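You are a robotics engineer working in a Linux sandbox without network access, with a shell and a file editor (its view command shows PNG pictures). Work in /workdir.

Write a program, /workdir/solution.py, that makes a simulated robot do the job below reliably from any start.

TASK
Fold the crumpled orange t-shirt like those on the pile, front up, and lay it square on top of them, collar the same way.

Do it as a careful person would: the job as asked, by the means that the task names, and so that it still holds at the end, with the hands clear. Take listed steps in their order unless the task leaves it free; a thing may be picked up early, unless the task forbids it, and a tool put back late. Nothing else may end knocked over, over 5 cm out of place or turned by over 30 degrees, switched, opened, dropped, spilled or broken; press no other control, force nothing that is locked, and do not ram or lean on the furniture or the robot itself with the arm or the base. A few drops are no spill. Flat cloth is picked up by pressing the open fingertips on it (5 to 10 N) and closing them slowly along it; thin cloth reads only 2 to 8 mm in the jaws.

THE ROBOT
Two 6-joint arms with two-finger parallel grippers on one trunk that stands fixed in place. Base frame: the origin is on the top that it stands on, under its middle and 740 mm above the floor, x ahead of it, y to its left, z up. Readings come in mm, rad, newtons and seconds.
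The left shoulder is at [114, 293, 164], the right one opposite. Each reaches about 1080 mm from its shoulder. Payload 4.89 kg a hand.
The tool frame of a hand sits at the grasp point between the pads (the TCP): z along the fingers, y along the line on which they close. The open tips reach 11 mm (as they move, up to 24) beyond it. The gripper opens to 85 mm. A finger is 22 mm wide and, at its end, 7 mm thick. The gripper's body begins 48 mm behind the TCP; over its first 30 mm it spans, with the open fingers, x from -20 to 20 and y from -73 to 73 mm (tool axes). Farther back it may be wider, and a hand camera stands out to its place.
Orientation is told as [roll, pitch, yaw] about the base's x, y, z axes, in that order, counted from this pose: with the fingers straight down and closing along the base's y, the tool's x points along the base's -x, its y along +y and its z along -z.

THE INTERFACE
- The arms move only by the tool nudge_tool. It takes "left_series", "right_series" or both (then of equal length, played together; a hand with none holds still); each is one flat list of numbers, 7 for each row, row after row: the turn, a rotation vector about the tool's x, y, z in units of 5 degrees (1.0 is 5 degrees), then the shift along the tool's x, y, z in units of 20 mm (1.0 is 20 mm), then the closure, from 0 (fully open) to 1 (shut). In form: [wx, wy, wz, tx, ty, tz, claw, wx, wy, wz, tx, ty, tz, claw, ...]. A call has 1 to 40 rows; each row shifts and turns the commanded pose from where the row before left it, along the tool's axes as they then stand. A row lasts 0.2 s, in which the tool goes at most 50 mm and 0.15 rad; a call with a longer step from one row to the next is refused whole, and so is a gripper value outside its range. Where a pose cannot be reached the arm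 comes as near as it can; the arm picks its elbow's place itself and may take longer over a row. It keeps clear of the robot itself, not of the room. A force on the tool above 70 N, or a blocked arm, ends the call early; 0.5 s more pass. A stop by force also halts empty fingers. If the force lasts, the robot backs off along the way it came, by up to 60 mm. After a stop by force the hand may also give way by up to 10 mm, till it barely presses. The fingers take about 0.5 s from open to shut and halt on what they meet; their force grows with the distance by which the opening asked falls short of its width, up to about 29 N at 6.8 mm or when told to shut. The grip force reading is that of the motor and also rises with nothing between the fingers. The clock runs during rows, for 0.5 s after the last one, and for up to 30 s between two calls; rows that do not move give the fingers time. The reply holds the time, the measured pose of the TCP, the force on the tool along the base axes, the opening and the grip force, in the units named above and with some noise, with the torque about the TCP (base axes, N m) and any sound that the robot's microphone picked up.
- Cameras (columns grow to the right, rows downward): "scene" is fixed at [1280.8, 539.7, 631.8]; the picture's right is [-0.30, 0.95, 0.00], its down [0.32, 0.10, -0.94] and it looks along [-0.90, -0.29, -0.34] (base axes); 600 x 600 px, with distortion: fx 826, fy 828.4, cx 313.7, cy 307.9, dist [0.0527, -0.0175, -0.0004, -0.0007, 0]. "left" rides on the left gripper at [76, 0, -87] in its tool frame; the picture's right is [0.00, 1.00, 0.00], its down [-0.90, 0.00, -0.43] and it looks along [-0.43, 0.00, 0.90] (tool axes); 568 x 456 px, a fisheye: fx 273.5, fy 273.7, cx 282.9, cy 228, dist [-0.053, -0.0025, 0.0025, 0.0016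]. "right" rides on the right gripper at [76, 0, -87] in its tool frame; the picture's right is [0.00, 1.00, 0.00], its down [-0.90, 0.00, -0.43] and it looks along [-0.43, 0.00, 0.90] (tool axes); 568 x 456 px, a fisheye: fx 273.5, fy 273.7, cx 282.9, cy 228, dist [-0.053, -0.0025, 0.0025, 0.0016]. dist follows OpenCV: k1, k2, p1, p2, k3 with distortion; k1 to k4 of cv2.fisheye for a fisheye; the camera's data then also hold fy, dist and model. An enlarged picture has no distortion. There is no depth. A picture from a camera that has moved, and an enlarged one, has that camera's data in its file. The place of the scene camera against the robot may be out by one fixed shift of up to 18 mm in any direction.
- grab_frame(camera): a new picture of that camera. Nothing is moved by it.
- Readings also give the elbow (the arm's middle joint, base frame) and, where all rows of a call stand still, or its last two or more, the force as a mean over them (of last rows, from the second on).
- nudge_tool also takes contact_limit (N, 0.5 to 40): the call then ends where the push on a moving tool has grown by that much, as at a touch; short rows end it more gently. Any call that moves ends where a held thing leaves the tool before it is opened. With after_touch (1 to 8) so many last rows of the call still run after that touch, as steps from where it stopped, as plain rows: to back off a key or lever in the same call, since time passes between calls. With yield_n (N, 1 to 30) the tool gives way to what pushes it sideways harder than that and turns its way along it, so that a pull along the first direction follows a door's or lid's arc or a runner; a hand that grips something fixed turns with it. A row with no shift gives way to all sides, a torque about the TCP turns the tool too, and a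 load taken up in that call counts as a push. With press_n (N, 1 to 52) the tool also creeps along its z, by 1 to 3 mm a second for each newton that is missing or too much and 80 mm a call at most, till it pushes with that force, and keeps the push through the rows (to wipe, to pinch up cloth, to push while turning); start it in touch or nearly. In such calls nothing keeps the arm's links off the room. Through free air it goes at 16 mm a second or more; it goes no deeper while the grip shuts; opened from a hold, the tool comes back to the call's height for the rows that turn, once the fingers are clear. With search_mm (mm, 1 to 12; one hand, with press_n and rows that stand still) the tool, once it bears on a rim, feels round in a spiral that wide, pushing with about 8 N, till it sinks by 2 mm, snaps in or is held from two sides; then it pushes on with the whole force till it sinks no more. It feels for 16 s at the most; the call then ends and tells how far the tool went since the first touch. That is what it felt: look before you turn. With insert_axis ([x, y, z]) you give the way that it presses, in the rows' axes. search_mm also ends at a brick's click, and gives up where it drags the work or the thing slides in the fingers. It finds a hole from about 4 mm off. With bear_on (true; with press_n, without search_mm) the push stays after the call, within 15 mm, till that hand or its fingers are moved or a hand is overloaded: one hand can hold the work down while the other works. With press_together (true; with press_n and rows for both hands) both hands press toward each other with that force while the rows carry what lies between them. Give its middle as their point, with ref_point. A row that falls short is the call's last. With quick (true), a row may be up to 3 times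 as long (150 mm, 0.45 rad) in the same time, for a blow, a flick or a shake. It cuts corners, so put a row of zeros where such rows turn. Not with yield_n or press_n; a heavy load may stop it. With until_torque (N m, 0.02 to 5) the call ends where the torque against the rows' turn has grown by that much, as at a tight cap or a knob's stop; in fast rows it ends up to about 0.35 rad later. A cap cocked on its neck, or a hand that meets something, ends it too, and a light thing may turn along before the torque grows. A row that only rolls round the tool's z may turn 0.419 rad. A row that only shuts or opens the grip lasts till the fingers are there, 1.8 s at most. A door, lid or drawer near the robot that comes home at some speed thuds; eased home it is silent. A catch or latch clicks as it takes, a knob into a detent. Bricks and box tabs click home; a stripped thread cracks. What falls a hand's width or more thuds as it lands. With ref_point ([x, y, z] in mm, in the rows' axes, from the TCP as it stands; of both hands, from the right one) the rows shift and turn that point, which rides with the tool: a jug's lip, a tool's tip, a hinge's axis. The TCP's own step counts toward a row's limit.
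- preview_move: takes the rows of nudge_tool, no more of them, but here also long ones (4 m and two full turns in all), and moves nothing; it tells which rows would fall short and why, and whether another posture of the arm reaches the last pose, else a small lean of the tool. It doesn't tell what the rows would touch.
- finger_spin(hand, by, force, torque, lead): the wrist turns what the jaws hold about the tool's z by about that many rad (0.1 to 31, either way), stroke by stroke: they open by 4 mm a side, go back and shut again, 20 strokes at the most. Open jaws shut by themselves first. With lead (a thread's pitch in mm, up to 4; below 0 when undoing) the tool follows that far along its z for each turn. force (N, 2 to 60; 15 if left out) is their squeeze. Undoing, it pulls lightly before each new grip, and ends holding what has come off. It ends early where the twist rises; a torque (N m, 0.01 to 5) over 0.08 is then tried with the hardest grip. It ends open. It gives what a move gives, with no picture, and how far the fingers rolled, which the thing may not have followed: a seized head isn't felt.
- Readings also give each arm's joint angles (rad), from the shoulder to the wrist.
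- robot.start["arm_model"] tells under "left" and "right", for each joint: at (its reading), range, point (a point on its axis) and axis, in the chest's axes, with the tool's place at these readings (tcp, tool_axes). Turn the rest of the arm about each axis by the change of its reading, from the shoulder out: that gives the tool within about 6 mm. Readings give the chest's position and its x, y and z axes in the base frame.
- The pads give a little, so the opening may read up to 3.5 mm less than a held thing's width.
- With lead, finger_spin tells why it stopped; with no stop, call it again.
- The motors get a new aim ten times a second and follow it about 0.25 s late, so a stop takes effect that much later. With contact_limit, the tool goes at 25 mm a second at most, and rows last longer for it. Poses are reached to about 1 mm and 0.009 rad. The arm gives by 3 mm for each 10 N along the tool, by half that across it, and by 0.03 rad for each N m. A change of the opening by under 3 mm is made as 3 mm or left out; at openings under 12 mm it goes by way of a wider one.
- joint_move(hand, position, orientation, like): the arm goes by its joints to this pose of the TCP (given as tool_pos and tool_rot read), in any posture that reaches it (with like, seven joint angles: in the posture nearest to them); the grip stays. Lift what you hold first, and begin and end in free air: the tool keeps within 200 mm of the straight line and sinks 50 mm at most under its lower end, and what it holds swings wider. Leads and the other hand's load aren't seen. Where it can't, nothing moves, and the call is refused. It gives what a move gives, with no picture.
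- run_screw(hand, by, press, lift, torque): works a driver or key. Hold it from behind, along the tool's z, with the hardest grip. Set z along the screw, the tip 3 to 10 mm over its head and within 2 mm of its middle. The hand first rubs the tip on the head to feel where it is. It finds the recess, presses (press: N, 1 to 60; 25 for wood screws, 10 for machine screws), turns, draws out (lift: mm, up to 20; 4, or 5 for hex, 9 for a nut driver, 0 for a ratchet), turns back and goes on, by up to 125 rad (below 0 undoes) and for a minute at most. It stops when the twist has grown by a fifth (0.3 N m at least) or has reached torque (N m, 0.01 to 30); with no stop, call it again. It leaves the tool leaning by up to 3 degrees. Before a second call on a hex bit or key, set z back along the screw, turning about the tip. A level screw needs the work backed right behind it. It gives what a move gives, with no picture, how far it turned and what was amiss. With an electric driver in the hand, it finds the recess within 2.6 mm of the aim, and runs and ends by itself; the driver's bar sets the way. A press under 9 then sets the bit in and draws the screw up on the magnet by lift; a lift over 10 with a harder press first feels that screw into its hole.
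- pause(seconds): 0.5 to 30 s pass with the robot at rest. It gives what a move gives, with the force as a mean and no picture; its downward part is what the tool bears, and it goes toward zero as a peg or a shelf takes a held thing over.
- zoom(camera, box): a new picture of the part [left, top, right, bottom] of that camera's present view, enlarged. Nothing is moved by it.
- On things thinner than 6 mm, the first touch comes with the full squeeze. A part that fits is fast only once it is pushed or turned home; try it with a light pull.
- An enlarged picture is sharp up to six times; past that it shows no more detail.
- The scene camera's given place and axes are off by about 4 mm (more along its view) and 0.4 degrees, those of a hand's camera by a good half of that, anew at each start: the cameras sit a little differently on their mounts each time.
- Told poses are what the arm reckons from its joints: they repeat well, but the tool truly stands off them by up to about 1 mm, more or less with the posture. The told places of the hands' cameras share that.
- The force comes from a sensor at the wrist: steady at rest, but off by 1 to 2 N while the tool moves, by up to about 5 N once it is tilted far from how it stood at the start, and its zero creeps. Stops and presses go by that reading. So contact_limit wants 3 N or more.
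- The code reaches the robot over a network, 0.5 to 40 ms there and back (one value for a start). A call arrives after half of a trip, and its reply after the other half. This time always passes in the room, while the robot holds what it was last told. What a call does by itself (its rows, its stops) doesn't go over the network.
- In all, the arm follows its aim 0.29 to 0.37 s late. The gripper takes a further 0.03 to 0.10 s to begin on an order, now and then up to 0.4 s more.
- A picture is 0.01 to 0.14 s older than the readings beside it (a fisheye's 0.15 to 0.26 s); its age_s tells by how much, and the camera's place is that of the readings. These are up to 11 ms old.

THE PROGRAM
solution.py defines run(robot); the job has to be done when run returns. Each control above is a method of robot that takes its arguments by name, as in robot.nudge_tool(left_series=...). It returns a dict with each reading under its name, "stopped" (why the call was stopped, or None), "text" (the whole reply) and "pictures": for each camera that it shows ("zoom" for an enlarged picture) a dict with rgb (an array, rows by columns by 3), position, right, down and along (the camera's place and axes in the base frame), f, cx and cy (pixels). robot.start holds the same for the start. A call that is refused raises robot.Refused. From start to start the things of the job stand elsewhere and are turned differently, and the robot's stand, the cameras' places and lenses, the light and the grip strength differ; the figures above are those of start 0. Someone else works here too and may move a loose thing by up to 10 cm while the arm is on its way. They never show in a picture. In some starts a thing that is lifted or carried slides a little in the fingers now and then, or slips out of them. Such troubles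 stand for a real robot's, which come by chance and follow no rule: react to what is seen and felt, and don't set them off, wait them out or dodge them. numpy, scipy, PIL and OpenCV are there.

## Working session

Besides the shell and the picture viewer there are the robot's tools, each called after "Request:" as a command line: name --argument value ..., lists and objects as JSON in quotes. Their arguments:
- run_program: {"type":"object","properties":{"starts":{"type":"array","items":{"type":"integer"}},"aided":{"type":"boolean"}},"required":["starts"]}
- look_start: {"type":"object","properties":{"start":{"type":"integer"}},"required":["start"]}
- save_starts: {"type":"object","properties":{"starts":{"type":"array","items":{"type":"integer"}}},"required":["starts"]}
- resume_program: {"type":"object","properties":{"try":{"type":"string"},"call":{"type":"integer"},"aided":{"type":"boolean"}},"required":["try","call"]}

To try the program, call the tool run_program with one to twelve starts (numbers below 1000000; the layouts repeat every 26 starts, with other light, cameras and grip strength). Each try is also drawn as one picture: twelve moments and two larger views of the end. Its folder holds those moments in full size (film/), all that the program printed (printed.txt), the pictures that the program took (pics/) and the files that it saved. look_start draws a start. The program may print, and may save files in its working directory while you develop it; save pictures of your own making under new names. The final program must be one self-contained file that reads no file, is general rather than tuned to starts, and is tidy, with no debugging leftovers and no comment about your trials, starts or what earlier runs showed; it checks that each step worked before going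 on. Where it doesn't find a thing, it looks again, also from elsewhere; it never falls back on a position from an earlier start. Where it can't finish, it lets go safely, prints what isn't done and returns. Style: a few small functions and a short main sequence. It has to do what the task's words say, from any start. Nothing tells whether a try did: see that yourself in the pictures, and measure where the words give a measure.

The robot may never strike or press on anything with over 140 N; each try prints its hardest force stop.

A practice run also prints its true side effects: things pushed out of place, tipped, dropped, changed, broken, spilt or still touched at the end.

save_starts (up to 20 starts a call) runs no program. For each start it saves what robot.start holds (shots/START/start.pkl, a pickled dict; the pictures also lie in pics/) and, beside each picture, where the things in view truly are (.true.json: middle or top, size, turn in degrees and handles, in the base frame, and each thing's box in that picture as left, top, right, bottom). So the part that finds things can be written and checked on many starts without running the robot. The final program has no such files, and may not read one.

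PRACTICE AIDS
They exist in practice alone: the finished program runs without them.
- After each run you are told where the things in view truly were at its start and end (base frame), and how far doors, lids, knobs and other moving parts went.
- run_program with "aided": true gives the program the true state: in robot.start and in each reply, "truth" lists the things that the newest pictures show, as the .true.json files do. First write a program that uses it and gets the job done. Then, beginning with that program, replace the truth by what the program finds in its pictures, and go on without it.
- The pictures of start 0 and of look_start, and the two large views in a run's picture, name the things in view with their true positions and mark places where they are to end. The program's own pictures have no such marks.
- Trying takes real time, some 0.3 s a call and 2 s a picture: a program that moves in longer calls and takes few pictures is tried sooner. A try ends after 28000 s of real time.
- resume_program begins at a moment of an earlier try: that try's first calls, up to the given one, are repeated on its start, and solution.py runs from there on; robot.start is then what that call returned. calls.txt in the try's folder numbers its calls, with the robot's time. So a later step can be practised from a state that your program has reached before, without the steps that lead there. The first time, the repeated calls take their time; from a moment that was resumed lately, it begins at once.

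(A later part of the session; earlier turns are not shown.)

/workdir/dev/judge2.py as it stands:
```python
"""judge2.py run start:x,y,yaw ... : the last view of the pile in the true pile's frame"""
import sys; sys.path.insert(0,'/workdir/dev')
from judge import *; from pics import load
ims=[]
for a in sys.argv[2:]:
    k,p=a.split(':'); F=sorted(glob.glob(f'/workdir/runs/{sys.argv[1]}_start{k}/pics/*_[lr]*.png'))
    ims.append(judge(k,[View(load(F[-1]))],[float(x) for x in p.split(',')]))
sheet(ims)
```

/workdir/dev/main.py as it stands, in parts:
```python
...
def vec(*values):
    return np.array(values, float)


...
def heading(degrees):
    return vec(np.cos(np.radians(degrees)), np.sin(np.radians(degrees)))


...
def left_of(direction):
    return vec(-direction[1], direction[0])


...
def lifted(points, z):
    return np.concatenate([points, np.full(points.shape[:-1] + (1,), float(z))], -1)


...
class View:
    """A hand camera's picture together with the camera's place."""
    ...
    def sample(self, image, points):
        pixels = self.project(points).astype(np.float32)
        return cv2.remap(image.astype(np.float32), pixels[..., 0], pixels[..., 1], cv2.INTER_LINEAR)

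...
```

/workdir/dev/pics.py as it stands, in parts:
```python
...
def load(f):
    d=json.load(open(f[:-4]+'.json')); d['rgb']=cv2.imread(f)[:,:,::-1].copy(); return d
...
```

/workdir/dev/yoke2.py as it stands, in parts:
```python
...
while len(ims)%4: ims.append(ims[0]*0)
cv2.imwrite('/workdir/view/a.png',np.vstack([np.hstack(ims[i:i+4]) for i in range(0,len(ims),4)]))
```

View /workdir/view/b.png

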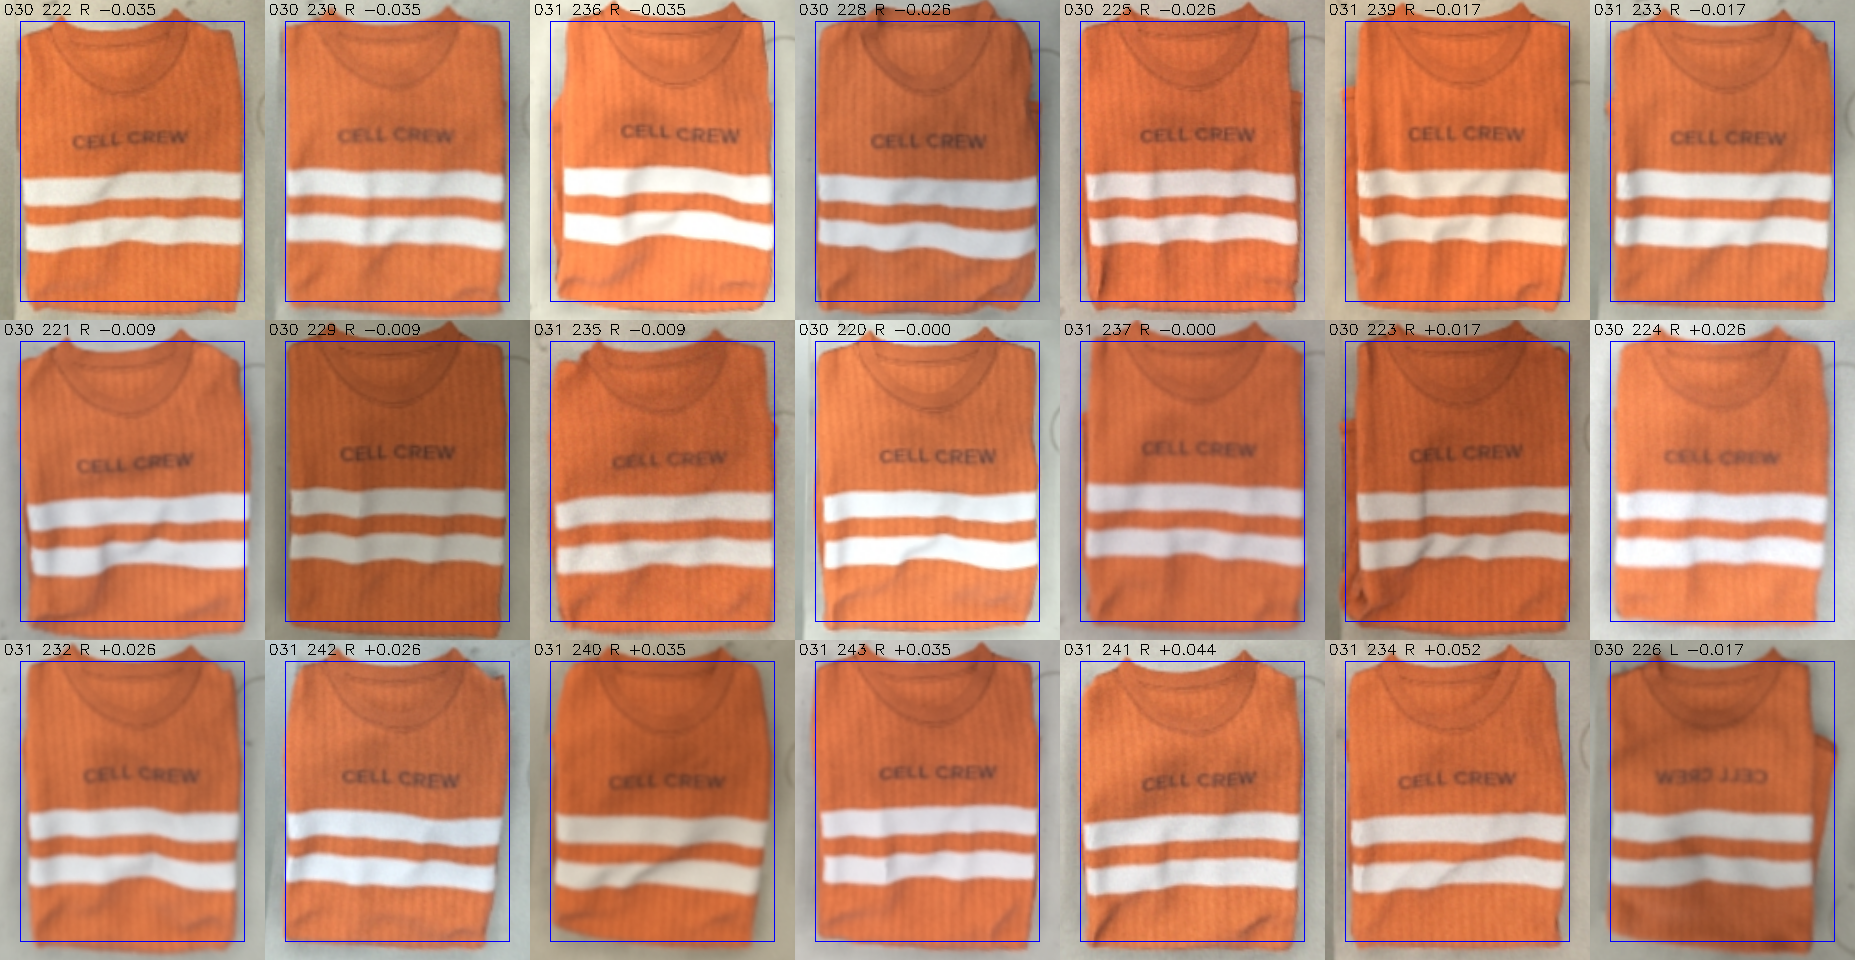

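```bash
cd /workdir && cmp solution.py runs/031_start232/solution.py && echo same; head -16 solution.py; wc -l solution.py; grep -n "open(\|pickle\|imwrite\|truth\|print(" solution.py; grep -n "#" solution.py | cut -c1-150
```

```text
same
from collections import namedtuple
from contextlib import suppress
from dataclasses import dataclass
from functools import partial, wraps
from itertools import permutations, product

import cv2
import numpy as np
from scipy import ndimage as ndi
from scipy.spatial.transform import Rotation as Rot

HANDS = ("left", "right")
SIDE = {"left": 1, "right": -1}
OTHER = {"left": "right", "right": "left"}
EX, EY, EZ = np.eye(3)
FINGERS_DOWN = np.diag([-1.0, 1, -1])
1299 solution.py
840:def lay_open(arms, collar_hand, bench, shortfall):
949:        lay_open(arms, collar_hand, bench, shortfall)
1274:            print("Setback:", trouble)
1295:        print("The shirt lies folded on the pile.")
1297:        print("Not done:", trouble)
18:# The right arm; the left one is its mirror image.
39:# ---------------------------------------------------------------- geometry
93:# ---------------------------------------------------------------- arm model
188:# ---------------------------------------------------------------- pictures
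329:        # The lines of sight sink on behind a low tip, so the sections are cones that sink faster.
339:# ---------------------------------------------------------------- motion
517:# ---------------------------------------------------------------- handling cloth
651:# ---------------------------------------------------------------- unfolding
659:    edge: float  # the x up to which the shirt is laid out
660:    walled: bool  # whether the top runs on beyond that, to a wall
662:    home: Rectangle = None  # where the pile lay before it was slid
856:# ---------------------------------------------------------------- folding
860:# The side folds roll open a little later on; the taper keeps the hem's half hidden under the front.
862:# The pile looks shorter than it is, as its collar droops, and stacking takes up a little of the shirt's length.
968:    # A slight slant of the fold keeps the hem's half from peeping out at the sides.
989:# ---------------------------------------------------------------- stacking
995:# The folded shirt is carried by a pleat, with a flap left free at the collar, and let go near the pile's brink.
997:# The hand that reaches across to the pile ends up nearly level; it toes in from the outset, so as to twist its side less.
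999:# The cross fold is pinched a bite inside its crease, and flops on a little when it is let go.
1201:    # The hands take up unequal amounts of cloth, so each goes on by what its camera shows.
1251:# ---------------------------------------------------------------- the job
```

Request:
run_program --starts '[244,245,246,247,248]'

```text
start 244: the program ran to its end; ended at 231 s after 118 calls; force stops 0; side effects: none; picture: runs/032_start244/film.png
truly, at the start (base frame, mm): orange t-shirt middle [196.0, -7.0, 41.0], its own corners (two of the hem, then the upper outer ends) [[232.0, -17.0, 2.0], [306.0, 43.0, 2.0], [180.0, 50.0, 1.0], [289.0, -124.0, 1.0]], the middle of its top edge [187.0, -2.0, 3.0], 14% lying open
truly, at the end (base frame, mm): orange t-shirt middle [279.0, 668.0, 52.0], its own corners (two of the hem, then the upper outer ends) [[151.0, 618.0, 46.0], [150.0, 686.0, 48.0], [222.0, 598.0, 49.0], [201.0, 742.0, 60.0]], the middle of its top edge [100.0, 655.0, 41.0], 26% lying open; folded orange t-shirt middle [267.0, 674.0, 29.0], turned 93.0 degrees
truly, parts that move: lunch box lid turns from 0 (shut) to 105 (open) degrees: -0 at the start, -0 to -0 on the way, -0 at the end
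The shirt lies folded on the pile.

start 245: the program ran to its end; ended at 245 s after 127 calls; force stops 0; side effects: none; picture: runs/032_start245/film.png
truly, at the start (base frame, mm): orange t-shirt middle [187.0, -9.0, 41.0], its own corners (two of the hem, then the upper outer ends) [[149.0, -10.0, 2.0], [96.0, -87.0, 2.0], [218.0, -59.0, 1.0], [65.0, 78.0, 1.0]], the middle of its top edge [197.0, -11.0, 3.0], 14% lying open; lunch box lid middle [552.0, 389.0, 67.0], turned to -0.0 degrees (shut 0.0, open 105.0)
truly, at the end (base frame, mm): orange t-shirt middle [116.0, -677.0, 55.0], its own corners (two of the hem, then the upper outer ends) [[210.0, -611.0, 64.0], [230.0, -707.0, 49.0], [179.0, -607.0, 82.0], [174.0, -717.0, 51.0]], the middle of its top edge [301.0, -662.0, 41.0], 27% lying open
truly, parts that move: lunch box lid turns from 0 (shut) to 105 (open) degrees: -0 at the start, -0 to -0 on the way, -0 at the end
The shirt lies folded on the pile.

start 246: the program ran to its end; ended at 195 s after 95 calls; force stops 0; side effects: none; picture: runs/032_start246/film.png
truly, at the start (base frame, mm): orange t-shirt middle [208.0, 132.0, 41.0], its own corners (two of the hem, then the upper outer ends) [[243.0, 122.0, 2.0], [318.0, 180.0, 2.0], [192.0, 190.0, 1.0], [298.0, 13.0, 1.0]], the middle of its top edge [199.0, 138.0, 3.0], 14% lying open; folded orange t-shirt middle [212.0, 724.0, 29.0], turned 91.0 degrees; folded orange t-shirt middle [194.0, 719.0, 9.0], turned 89.0 degrees
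truly, at the end (base frame, mm): orange t-shirt middle [209.0, 730.0, 51.0], its own corners (two of the hem, then the upper outer ends) [[97.0, 671.0, 43.0], [76.0, 764.0, 46.0], [147.0, 676.0, 61.0], [136.0, 797.0, 55.0]], the middle of its top edge [25.0, 710.0, 40.0], 28% lying open; folded orange t-shirt middle [209.0, 719.0, 29.0], turned 94.0 degrees
truly, parts that move: lunch box lid turns from 0 (shut) to 105 (open) degrees: -0 at the start, -0 to -0 on the way, -0 at the end
The shirt lies folded on the pile.

start 247: the program ran to its end; ended at 188 s after 94 calls; force stops 0; side effects: none; picture: runs/032_start247/film.png
truly, at the start (base frame, mm): orange t-shirt middle [199.0, 74.0, 41.0], its own corners (two of the hem, then the upper outer ends) [[234.0, 64.0, 2.0], [309.0, 121.0, 2.0], [184.0, 132.0, 1.0], [288.0, -46.0, 1.0]], the middle of its top edge [190.0, 80.0, 3.0], 14% lying open
truly, at the end (base frame, mm): orange t-shirt middle [277.0, 669.0, 52.0], its own corners (two of the hem, then the upper outer ends) [[172.0, 612.0, 50.0], [185.0, 715.0, 64.0], [222.0, 609.0, 57.0], [208.0, 725.0, 64.0]], the middle of its top edge [97.0, 645.0, 41.0], 28% lying open; folded orange t-shirt middle [269.0, 674.0, 29.0], turned 93.0 degrees
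truly, parts that move: lunch box lid turns from 0 (shut) to 105 (open) degrees: -0 at the start, -0 to -0 on the way, -0 at the end
The shirt lies folded on the pile.

start 248: the program ran to its end; ended at 200 s after 95 calls; force stops 0; side effects: none; picture: runs/032_start248/film.png
truly, at the start (base frame, mm): orange t-shirt middle [178.0, 135.0, 41.0], its own corners (two of the hem, then the upper outer ends) [[212.0, 122.0, 2.0], [292.0, 173.0, 2.0], [168.0, 194.0, 1.0], [256.0, 8.0, 1.0]], the middle of its top edge [169.0, 142.0, 3.0], 14% lying open; folded orange t-shirt middle [211.0, 724.0, 29.0], turned 91.0 degrees; folded orange t-shirt middle [194.0, 719.0, 9.0], turned 89.0 degrees
truly, at the end (base frame, mm): orange t-shirt middle [218.0, 726.0, 51.0], its own corners (two of the hem, then the upper outer ends) [[95.0, 672.0, 47.0], [100.0, 748.0, 47.0], [144.0, 650.0, 54.0], [158.0, 790.0, 63.0]], the middle of its top edge [39.0, 703.0, 41.0], 28% lying open; folded orange t-shirt middle [212.0, 718.0, 29.0], turned 94.0 degrees
truly, parts that move: lunch box lid turns from 0 (shut) to 105 (open) degrees: -0 at the start, -0 to -0 on the way, -0 at the end
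The shirt lies folded on the pile.
```

```bash
cd /workdir; python dev/judge2.py 032 244:267,674,93 245:139,-680,-90 246:209,719,94 247:269,674,93 248:212,718,94; cat > /tmp/close.py <<'E'
import sys,glob; sys.path.insert(0,'/workdir/dev')
from main import *; from pics import load
ims=[]
for a in sys.argv[2:]:
    k,p=a.split(':'); pile=[float(x) for x in p.split(',')]
    F=sorted(glob.glob(f'/workdir/runs/{sys.argv[1]}_start{k}/pics/*_[lr]*.png')); w=View(load(F[-1]))
    c=heading(pile[2]+90); o=vec(*pile[:2]); A=np.array([-c,-left_of(c)])
    u,v=np.meshgrid(np.arange(-230,230,.7),np.arange(-190,190,.7),indexing='ij'); P=lifted(o+np.dstack([u,v])@A,47)
    im=np.dstack([w.sample(w.rgb[...,j],P) for j in (2,1,0)]).astype(np.uint8).copy()
    px=lambda a,b:(int((b+190)/.7),int((a+230)/.7))
    for m,col in ((0,(255,0,0)),(15,(0,200,200)),(25,(0,160,0))): cv2.rectangle(im,px(-186-m,-143-m),px(186+m,143+m),col)
    cv2.putText(im,k,(5,20),0,.6,(0,255,255),1); ims.append(im)
while len(ims)%3: ims.append(ims[0]*0)
cv2.imwrite('/workdir/view/a.png',np.vstack([np.hstack(ims[i:i+3]) for i in range(0,len(ims),3)]))
E
python /tmp/close.py 032 244:267,674,93 245:139,-680,-90 246:209,719,94 247:269,674,93 248:212,718,94
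```

```text
244 358x279 top +8 end +0 sides +7 -8 median sides [ -3. -13.] fill 0.89 top_z None
245 370x289 top +13 end +7 sides +5 +4 median sides [-2. -9.] fill 0.89 top_z None
246 394x286 top +55 end -11 sides -2 +8 median sides [-7.  3.] fill 0.90 top_z None
247 372x289 top +31 end -9 sides +15 -6 median sides [  1. -10.] fill 0.89 top_z None
248 354x277 top +13 end -9 sides -4 +1 median sides [-8. -1.] fill 0.93 top_z None
```

View /workdir/view/a.png

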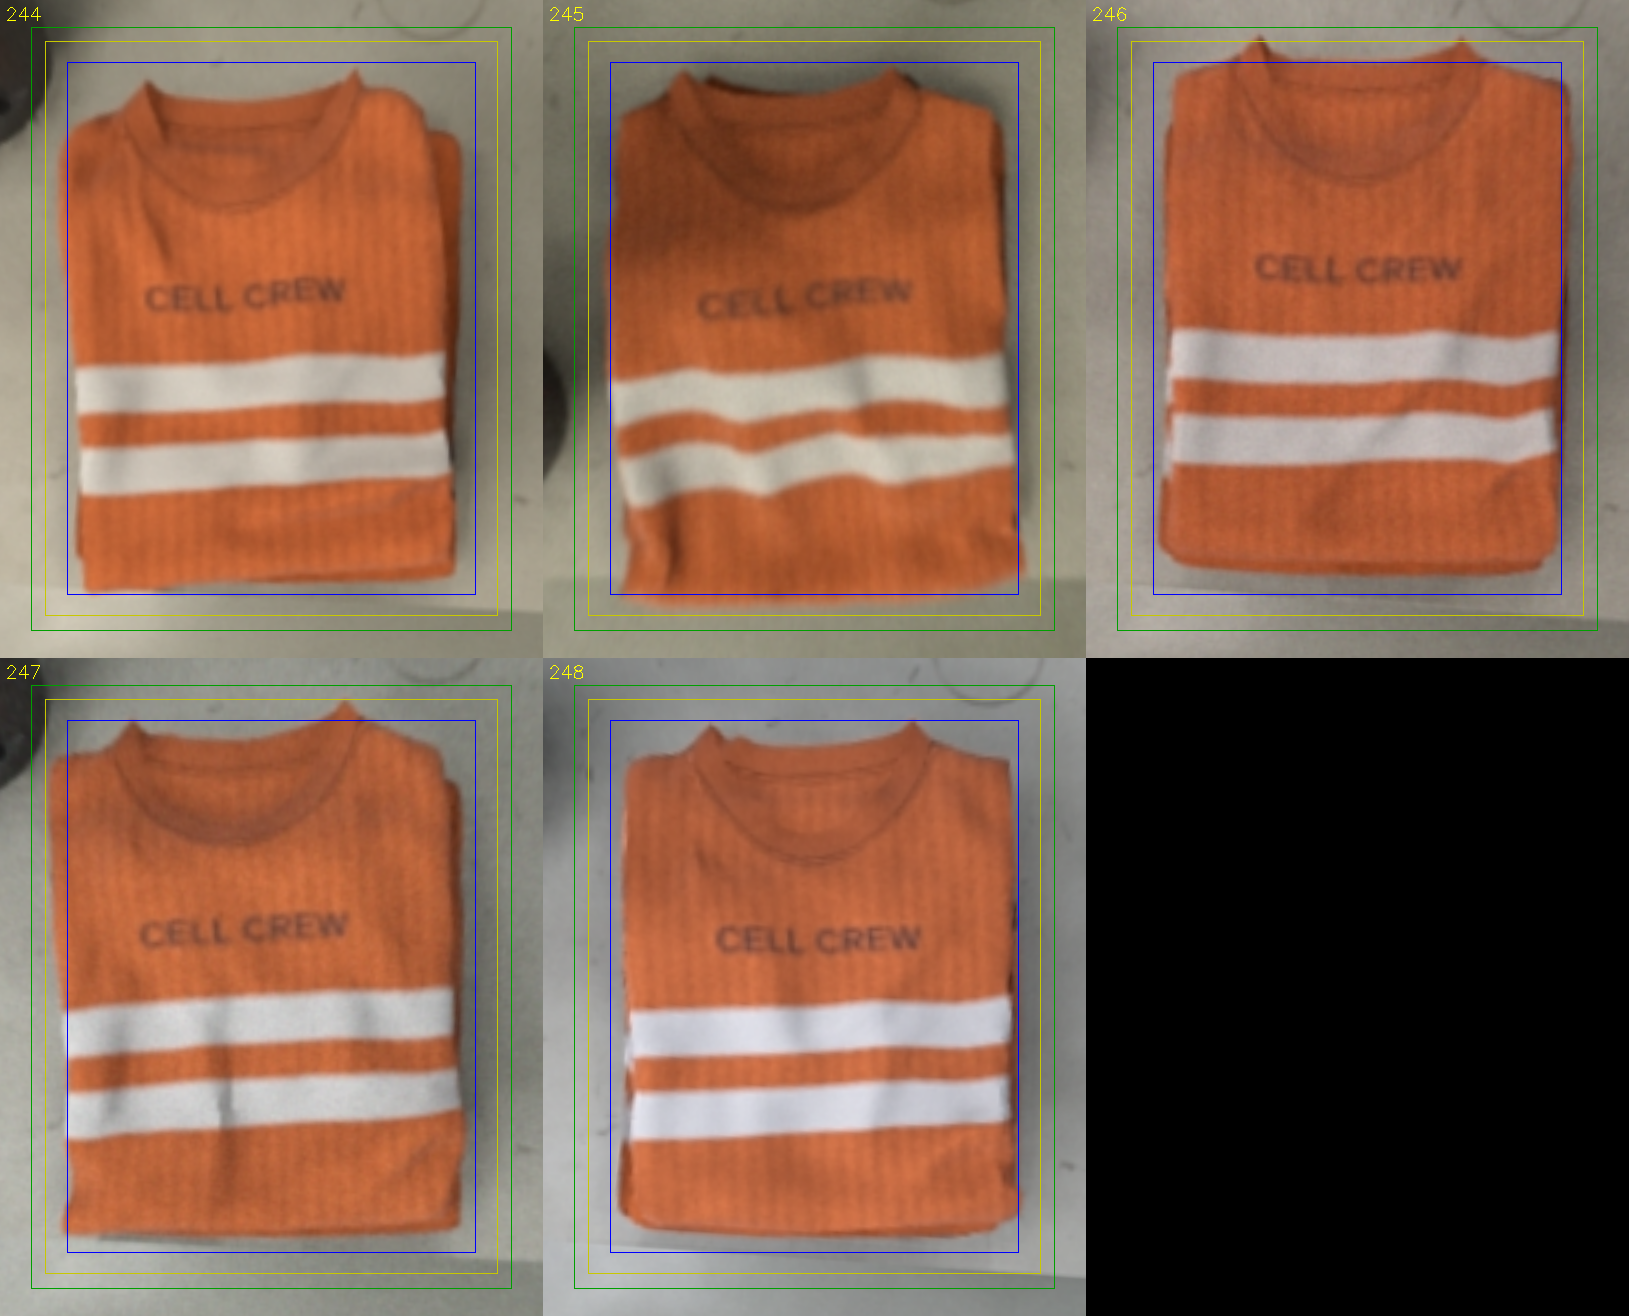

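View /workdir/runs/032_start245/film.png

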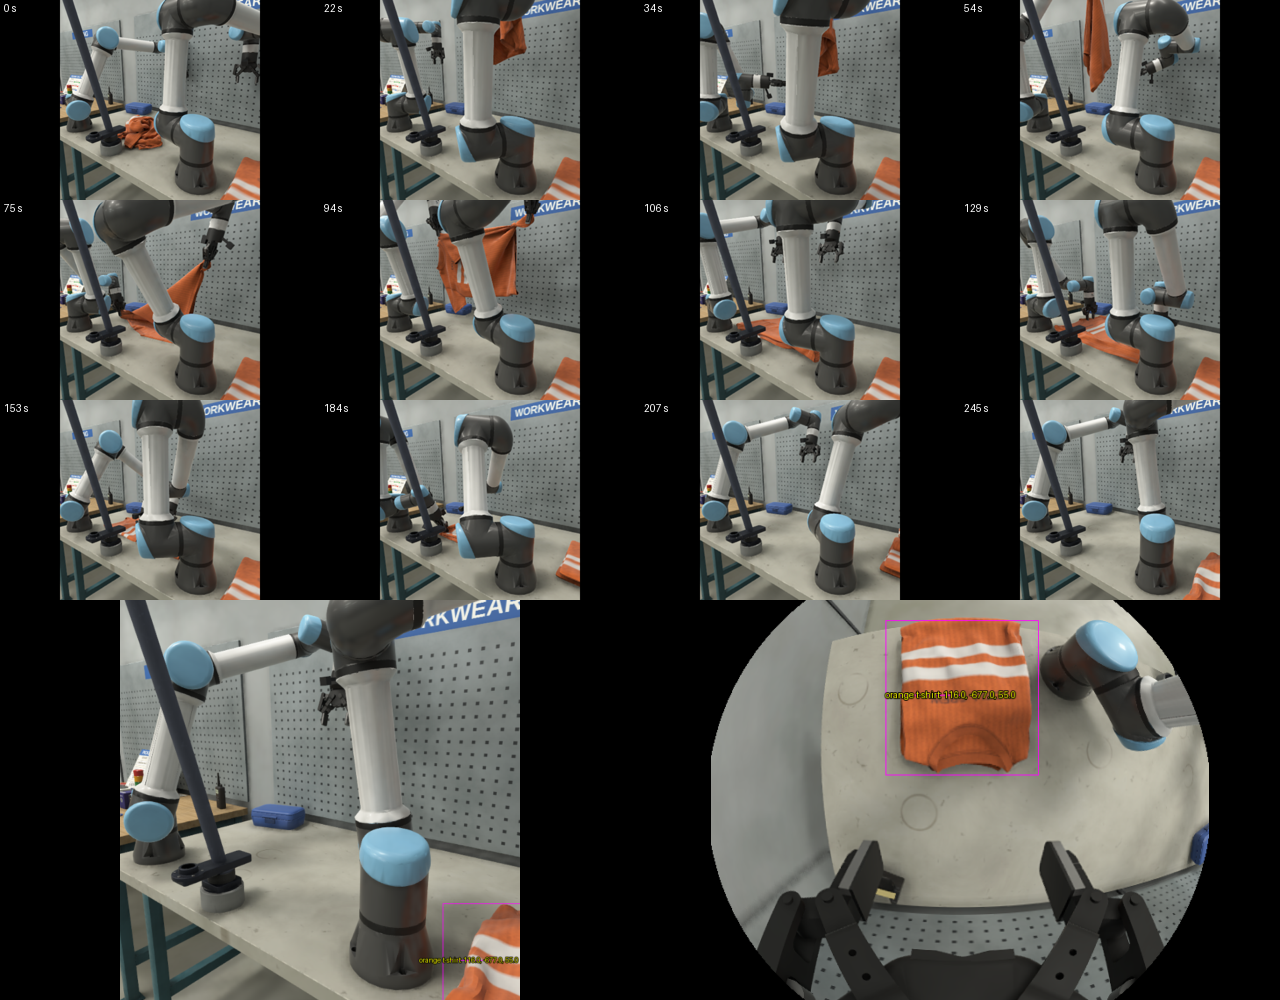

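View /workdir/runs/031_start234/film.png

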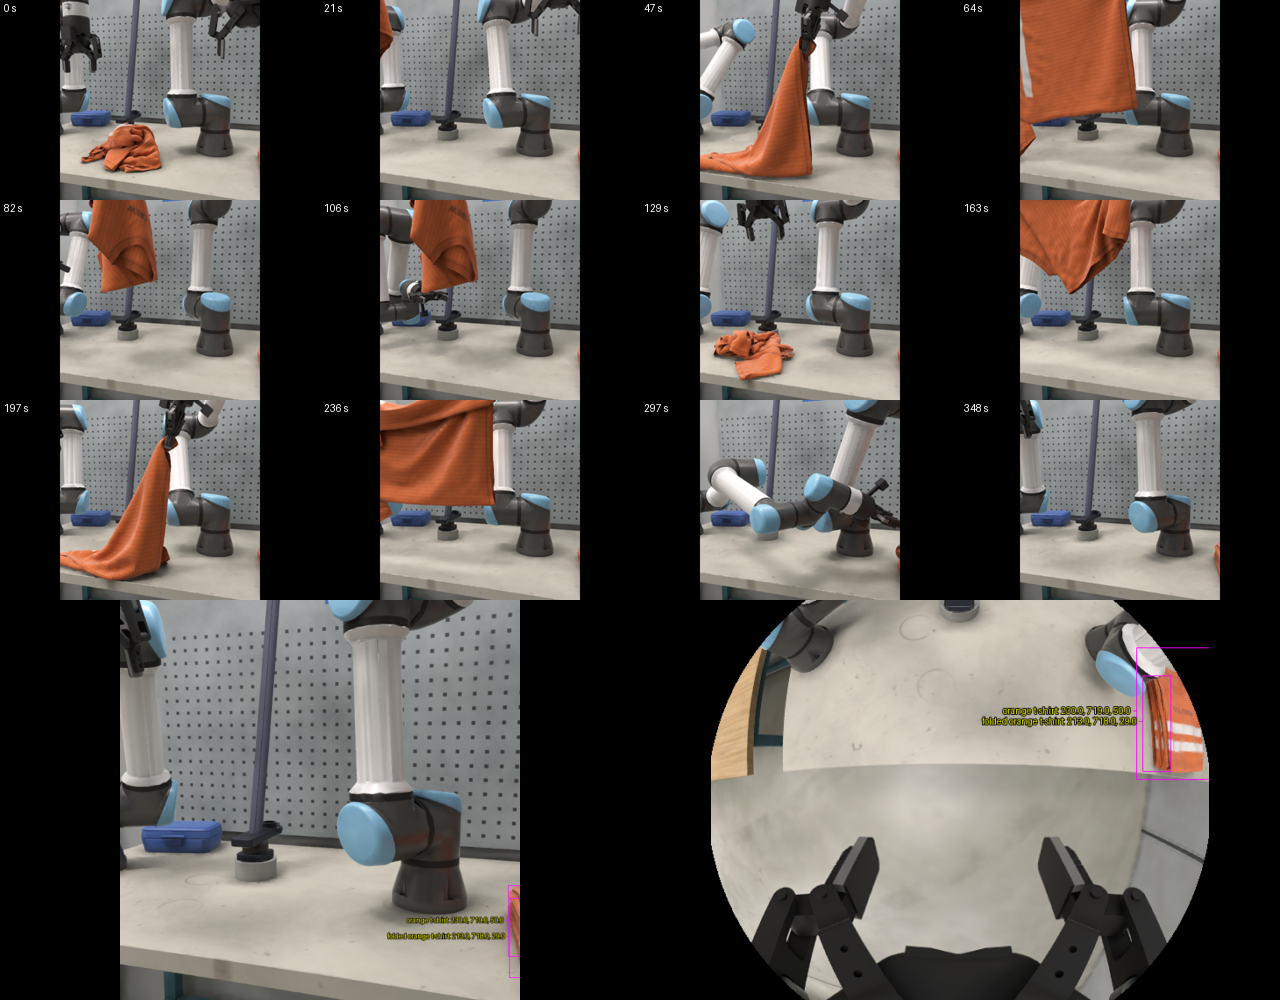

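View /workdir/runs/031_start238/film.png

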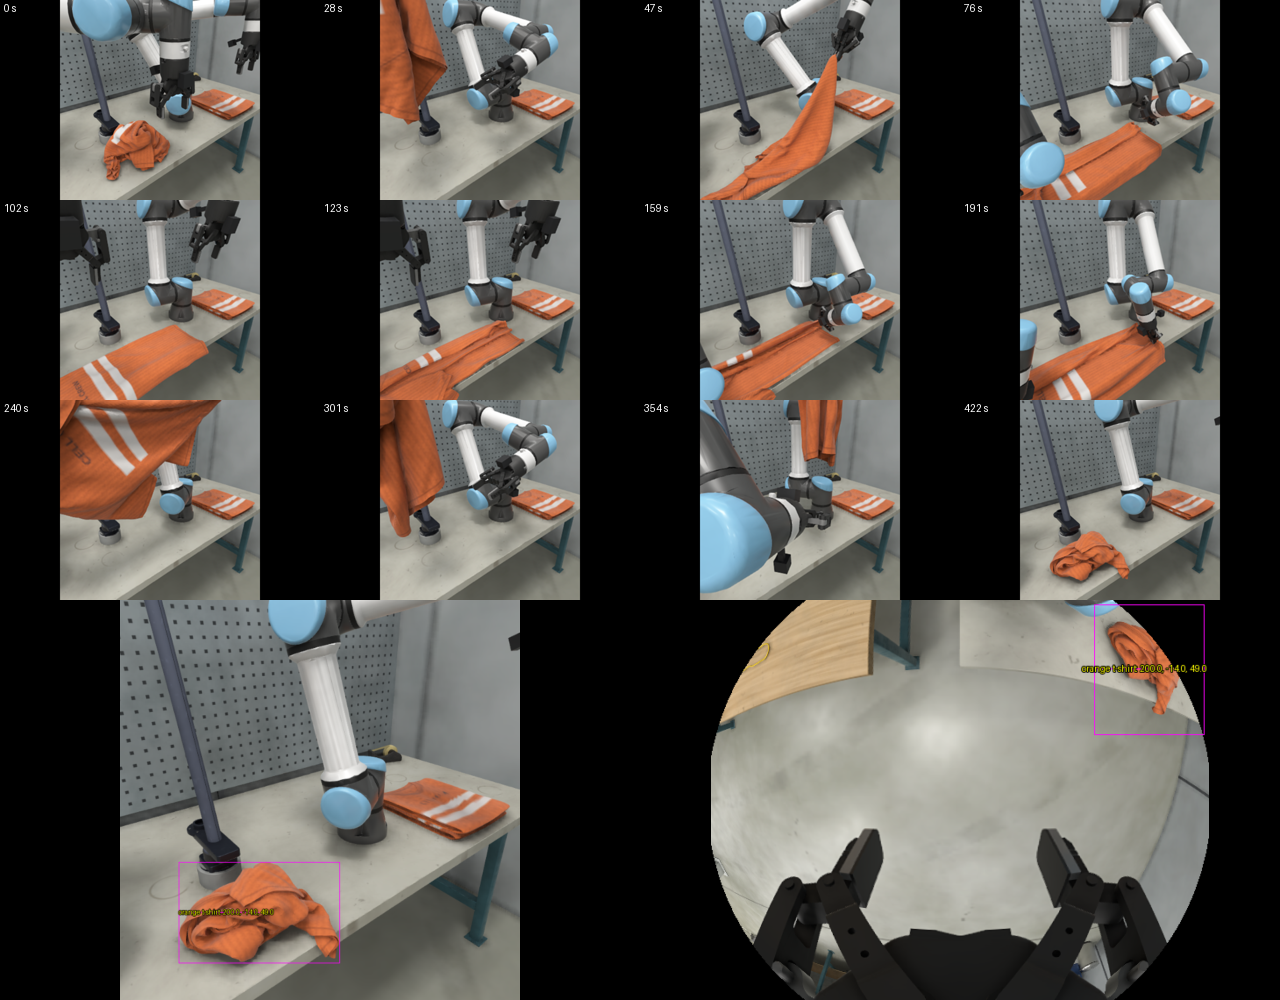

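```bash
cd /workdir && cmp solution.py runs/032_start248/solution.py && cmp solution.py runs/031_start232/solution.py && echo "final file = tested file"; ls runs/031_start234/pics/*.png | xargs -n1 basename | tr '\n' ' '; sed -n 10,70p runs/031_start234/calls.txt | cut -c1-60 | tr '\n' ';'
```

```text
final file = tested file
000_left.png 000_right.png 000_scene.png 003_left.png 004_right.png 006_left.png 007_right.png 010_left.png 011_right.png 013_left.png 014_right.png 024_left.png 027_left.png 029_left.png 040_right.png 057_right.png 060_right.png 062_right.png 068_right.png 071_right.png 073_right.png 079_right.png 081_right.png 084_right.png 097_left.png 098_right.png 109_right.png 111_right.png 114_right.png 116_right.png 119_right.png 131_left.png 133_left.png 135_left.png 145_right.png 156_left.png 157_right.png 167_left.png 168_right.png 170_left.png 171_right.png 178_left.png 181_left.png 183_left.png 184_right.png 197_left.png 199_left.png 204_left.png 205_right.png 210_left.png 216_left.png 10 6.8 s grab_frame;11 9.4 s nudge_tool;12 9.4 s grab_frame;13 9.5 s grab_frame;14 11.3 s nudge_tool;15 14.3 s nudge_tool;16 16.7 s nudge_tool;17 18.2 s nudge_tool;18 21.4 s nudge_tool;19 24.9 s nudge_tool;20 25.9 s nudge_tool;21 25.9 s grab_frame;22 27.2 s nudge_tool;23 27.2 s grab_frame;24 30.0 s nudge_tool;25 30.0 s grab_frame;26 31.6 s nudge_tool;27 33.4 s nudge_tool;28 37.0 s nudge_tool;29 39.9 s nudge_tool;30 44.8 s nudge_tool;31 46.9 s nudge_tool;32 49.1 s nudge_tool;33 49.1 s grab_frame;34 52.0 s nudge_tool;35 53.8 s nudge_tool;36 56.4 s nudge_tool;37 58.7 s nudge_tool;38 63.8 s nudge_tool;39 68.0 s nudge_tool;40 70.1 s nudge_tool;41 72.1 s nudge_tool;42 75.8 s nudge_tool;43 79.3 s nudge_tool;44 80.3 s nudge_tool;45 80.3 s grab_frame;46 81.6 s nudge_tool;47 81.6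 s grab_frame;48 84.3 s nudge_tool;49 84.3 s grab_frame;50 85.8 s nudge_tool;51 87.1 s nudge_tool;52 88.1 s nudge_tool;53 90.9 s nudge_tool;54 90.9 s grab_frame;55 92.2 s nudge_tool;56 92.2 s grab_frame;57 94.9 s nudge_tool;58 94.9 s grab_frame;59 96.5 s nudge_tool;60 97.7 s nudge_tool;61 98.7 s nudge_tool;62 101.6 s nudge_tool;63 101.6 s grab_frame;64 102.8 s nudge_tool;65 102.8 s grab_frame;66 105.6 s nudge_tool;67 105.6 s grab_frame;68 107.1 s nudge_tool;69 108.3 s nudge_tool;70 109.6 s nudge_tool;
```

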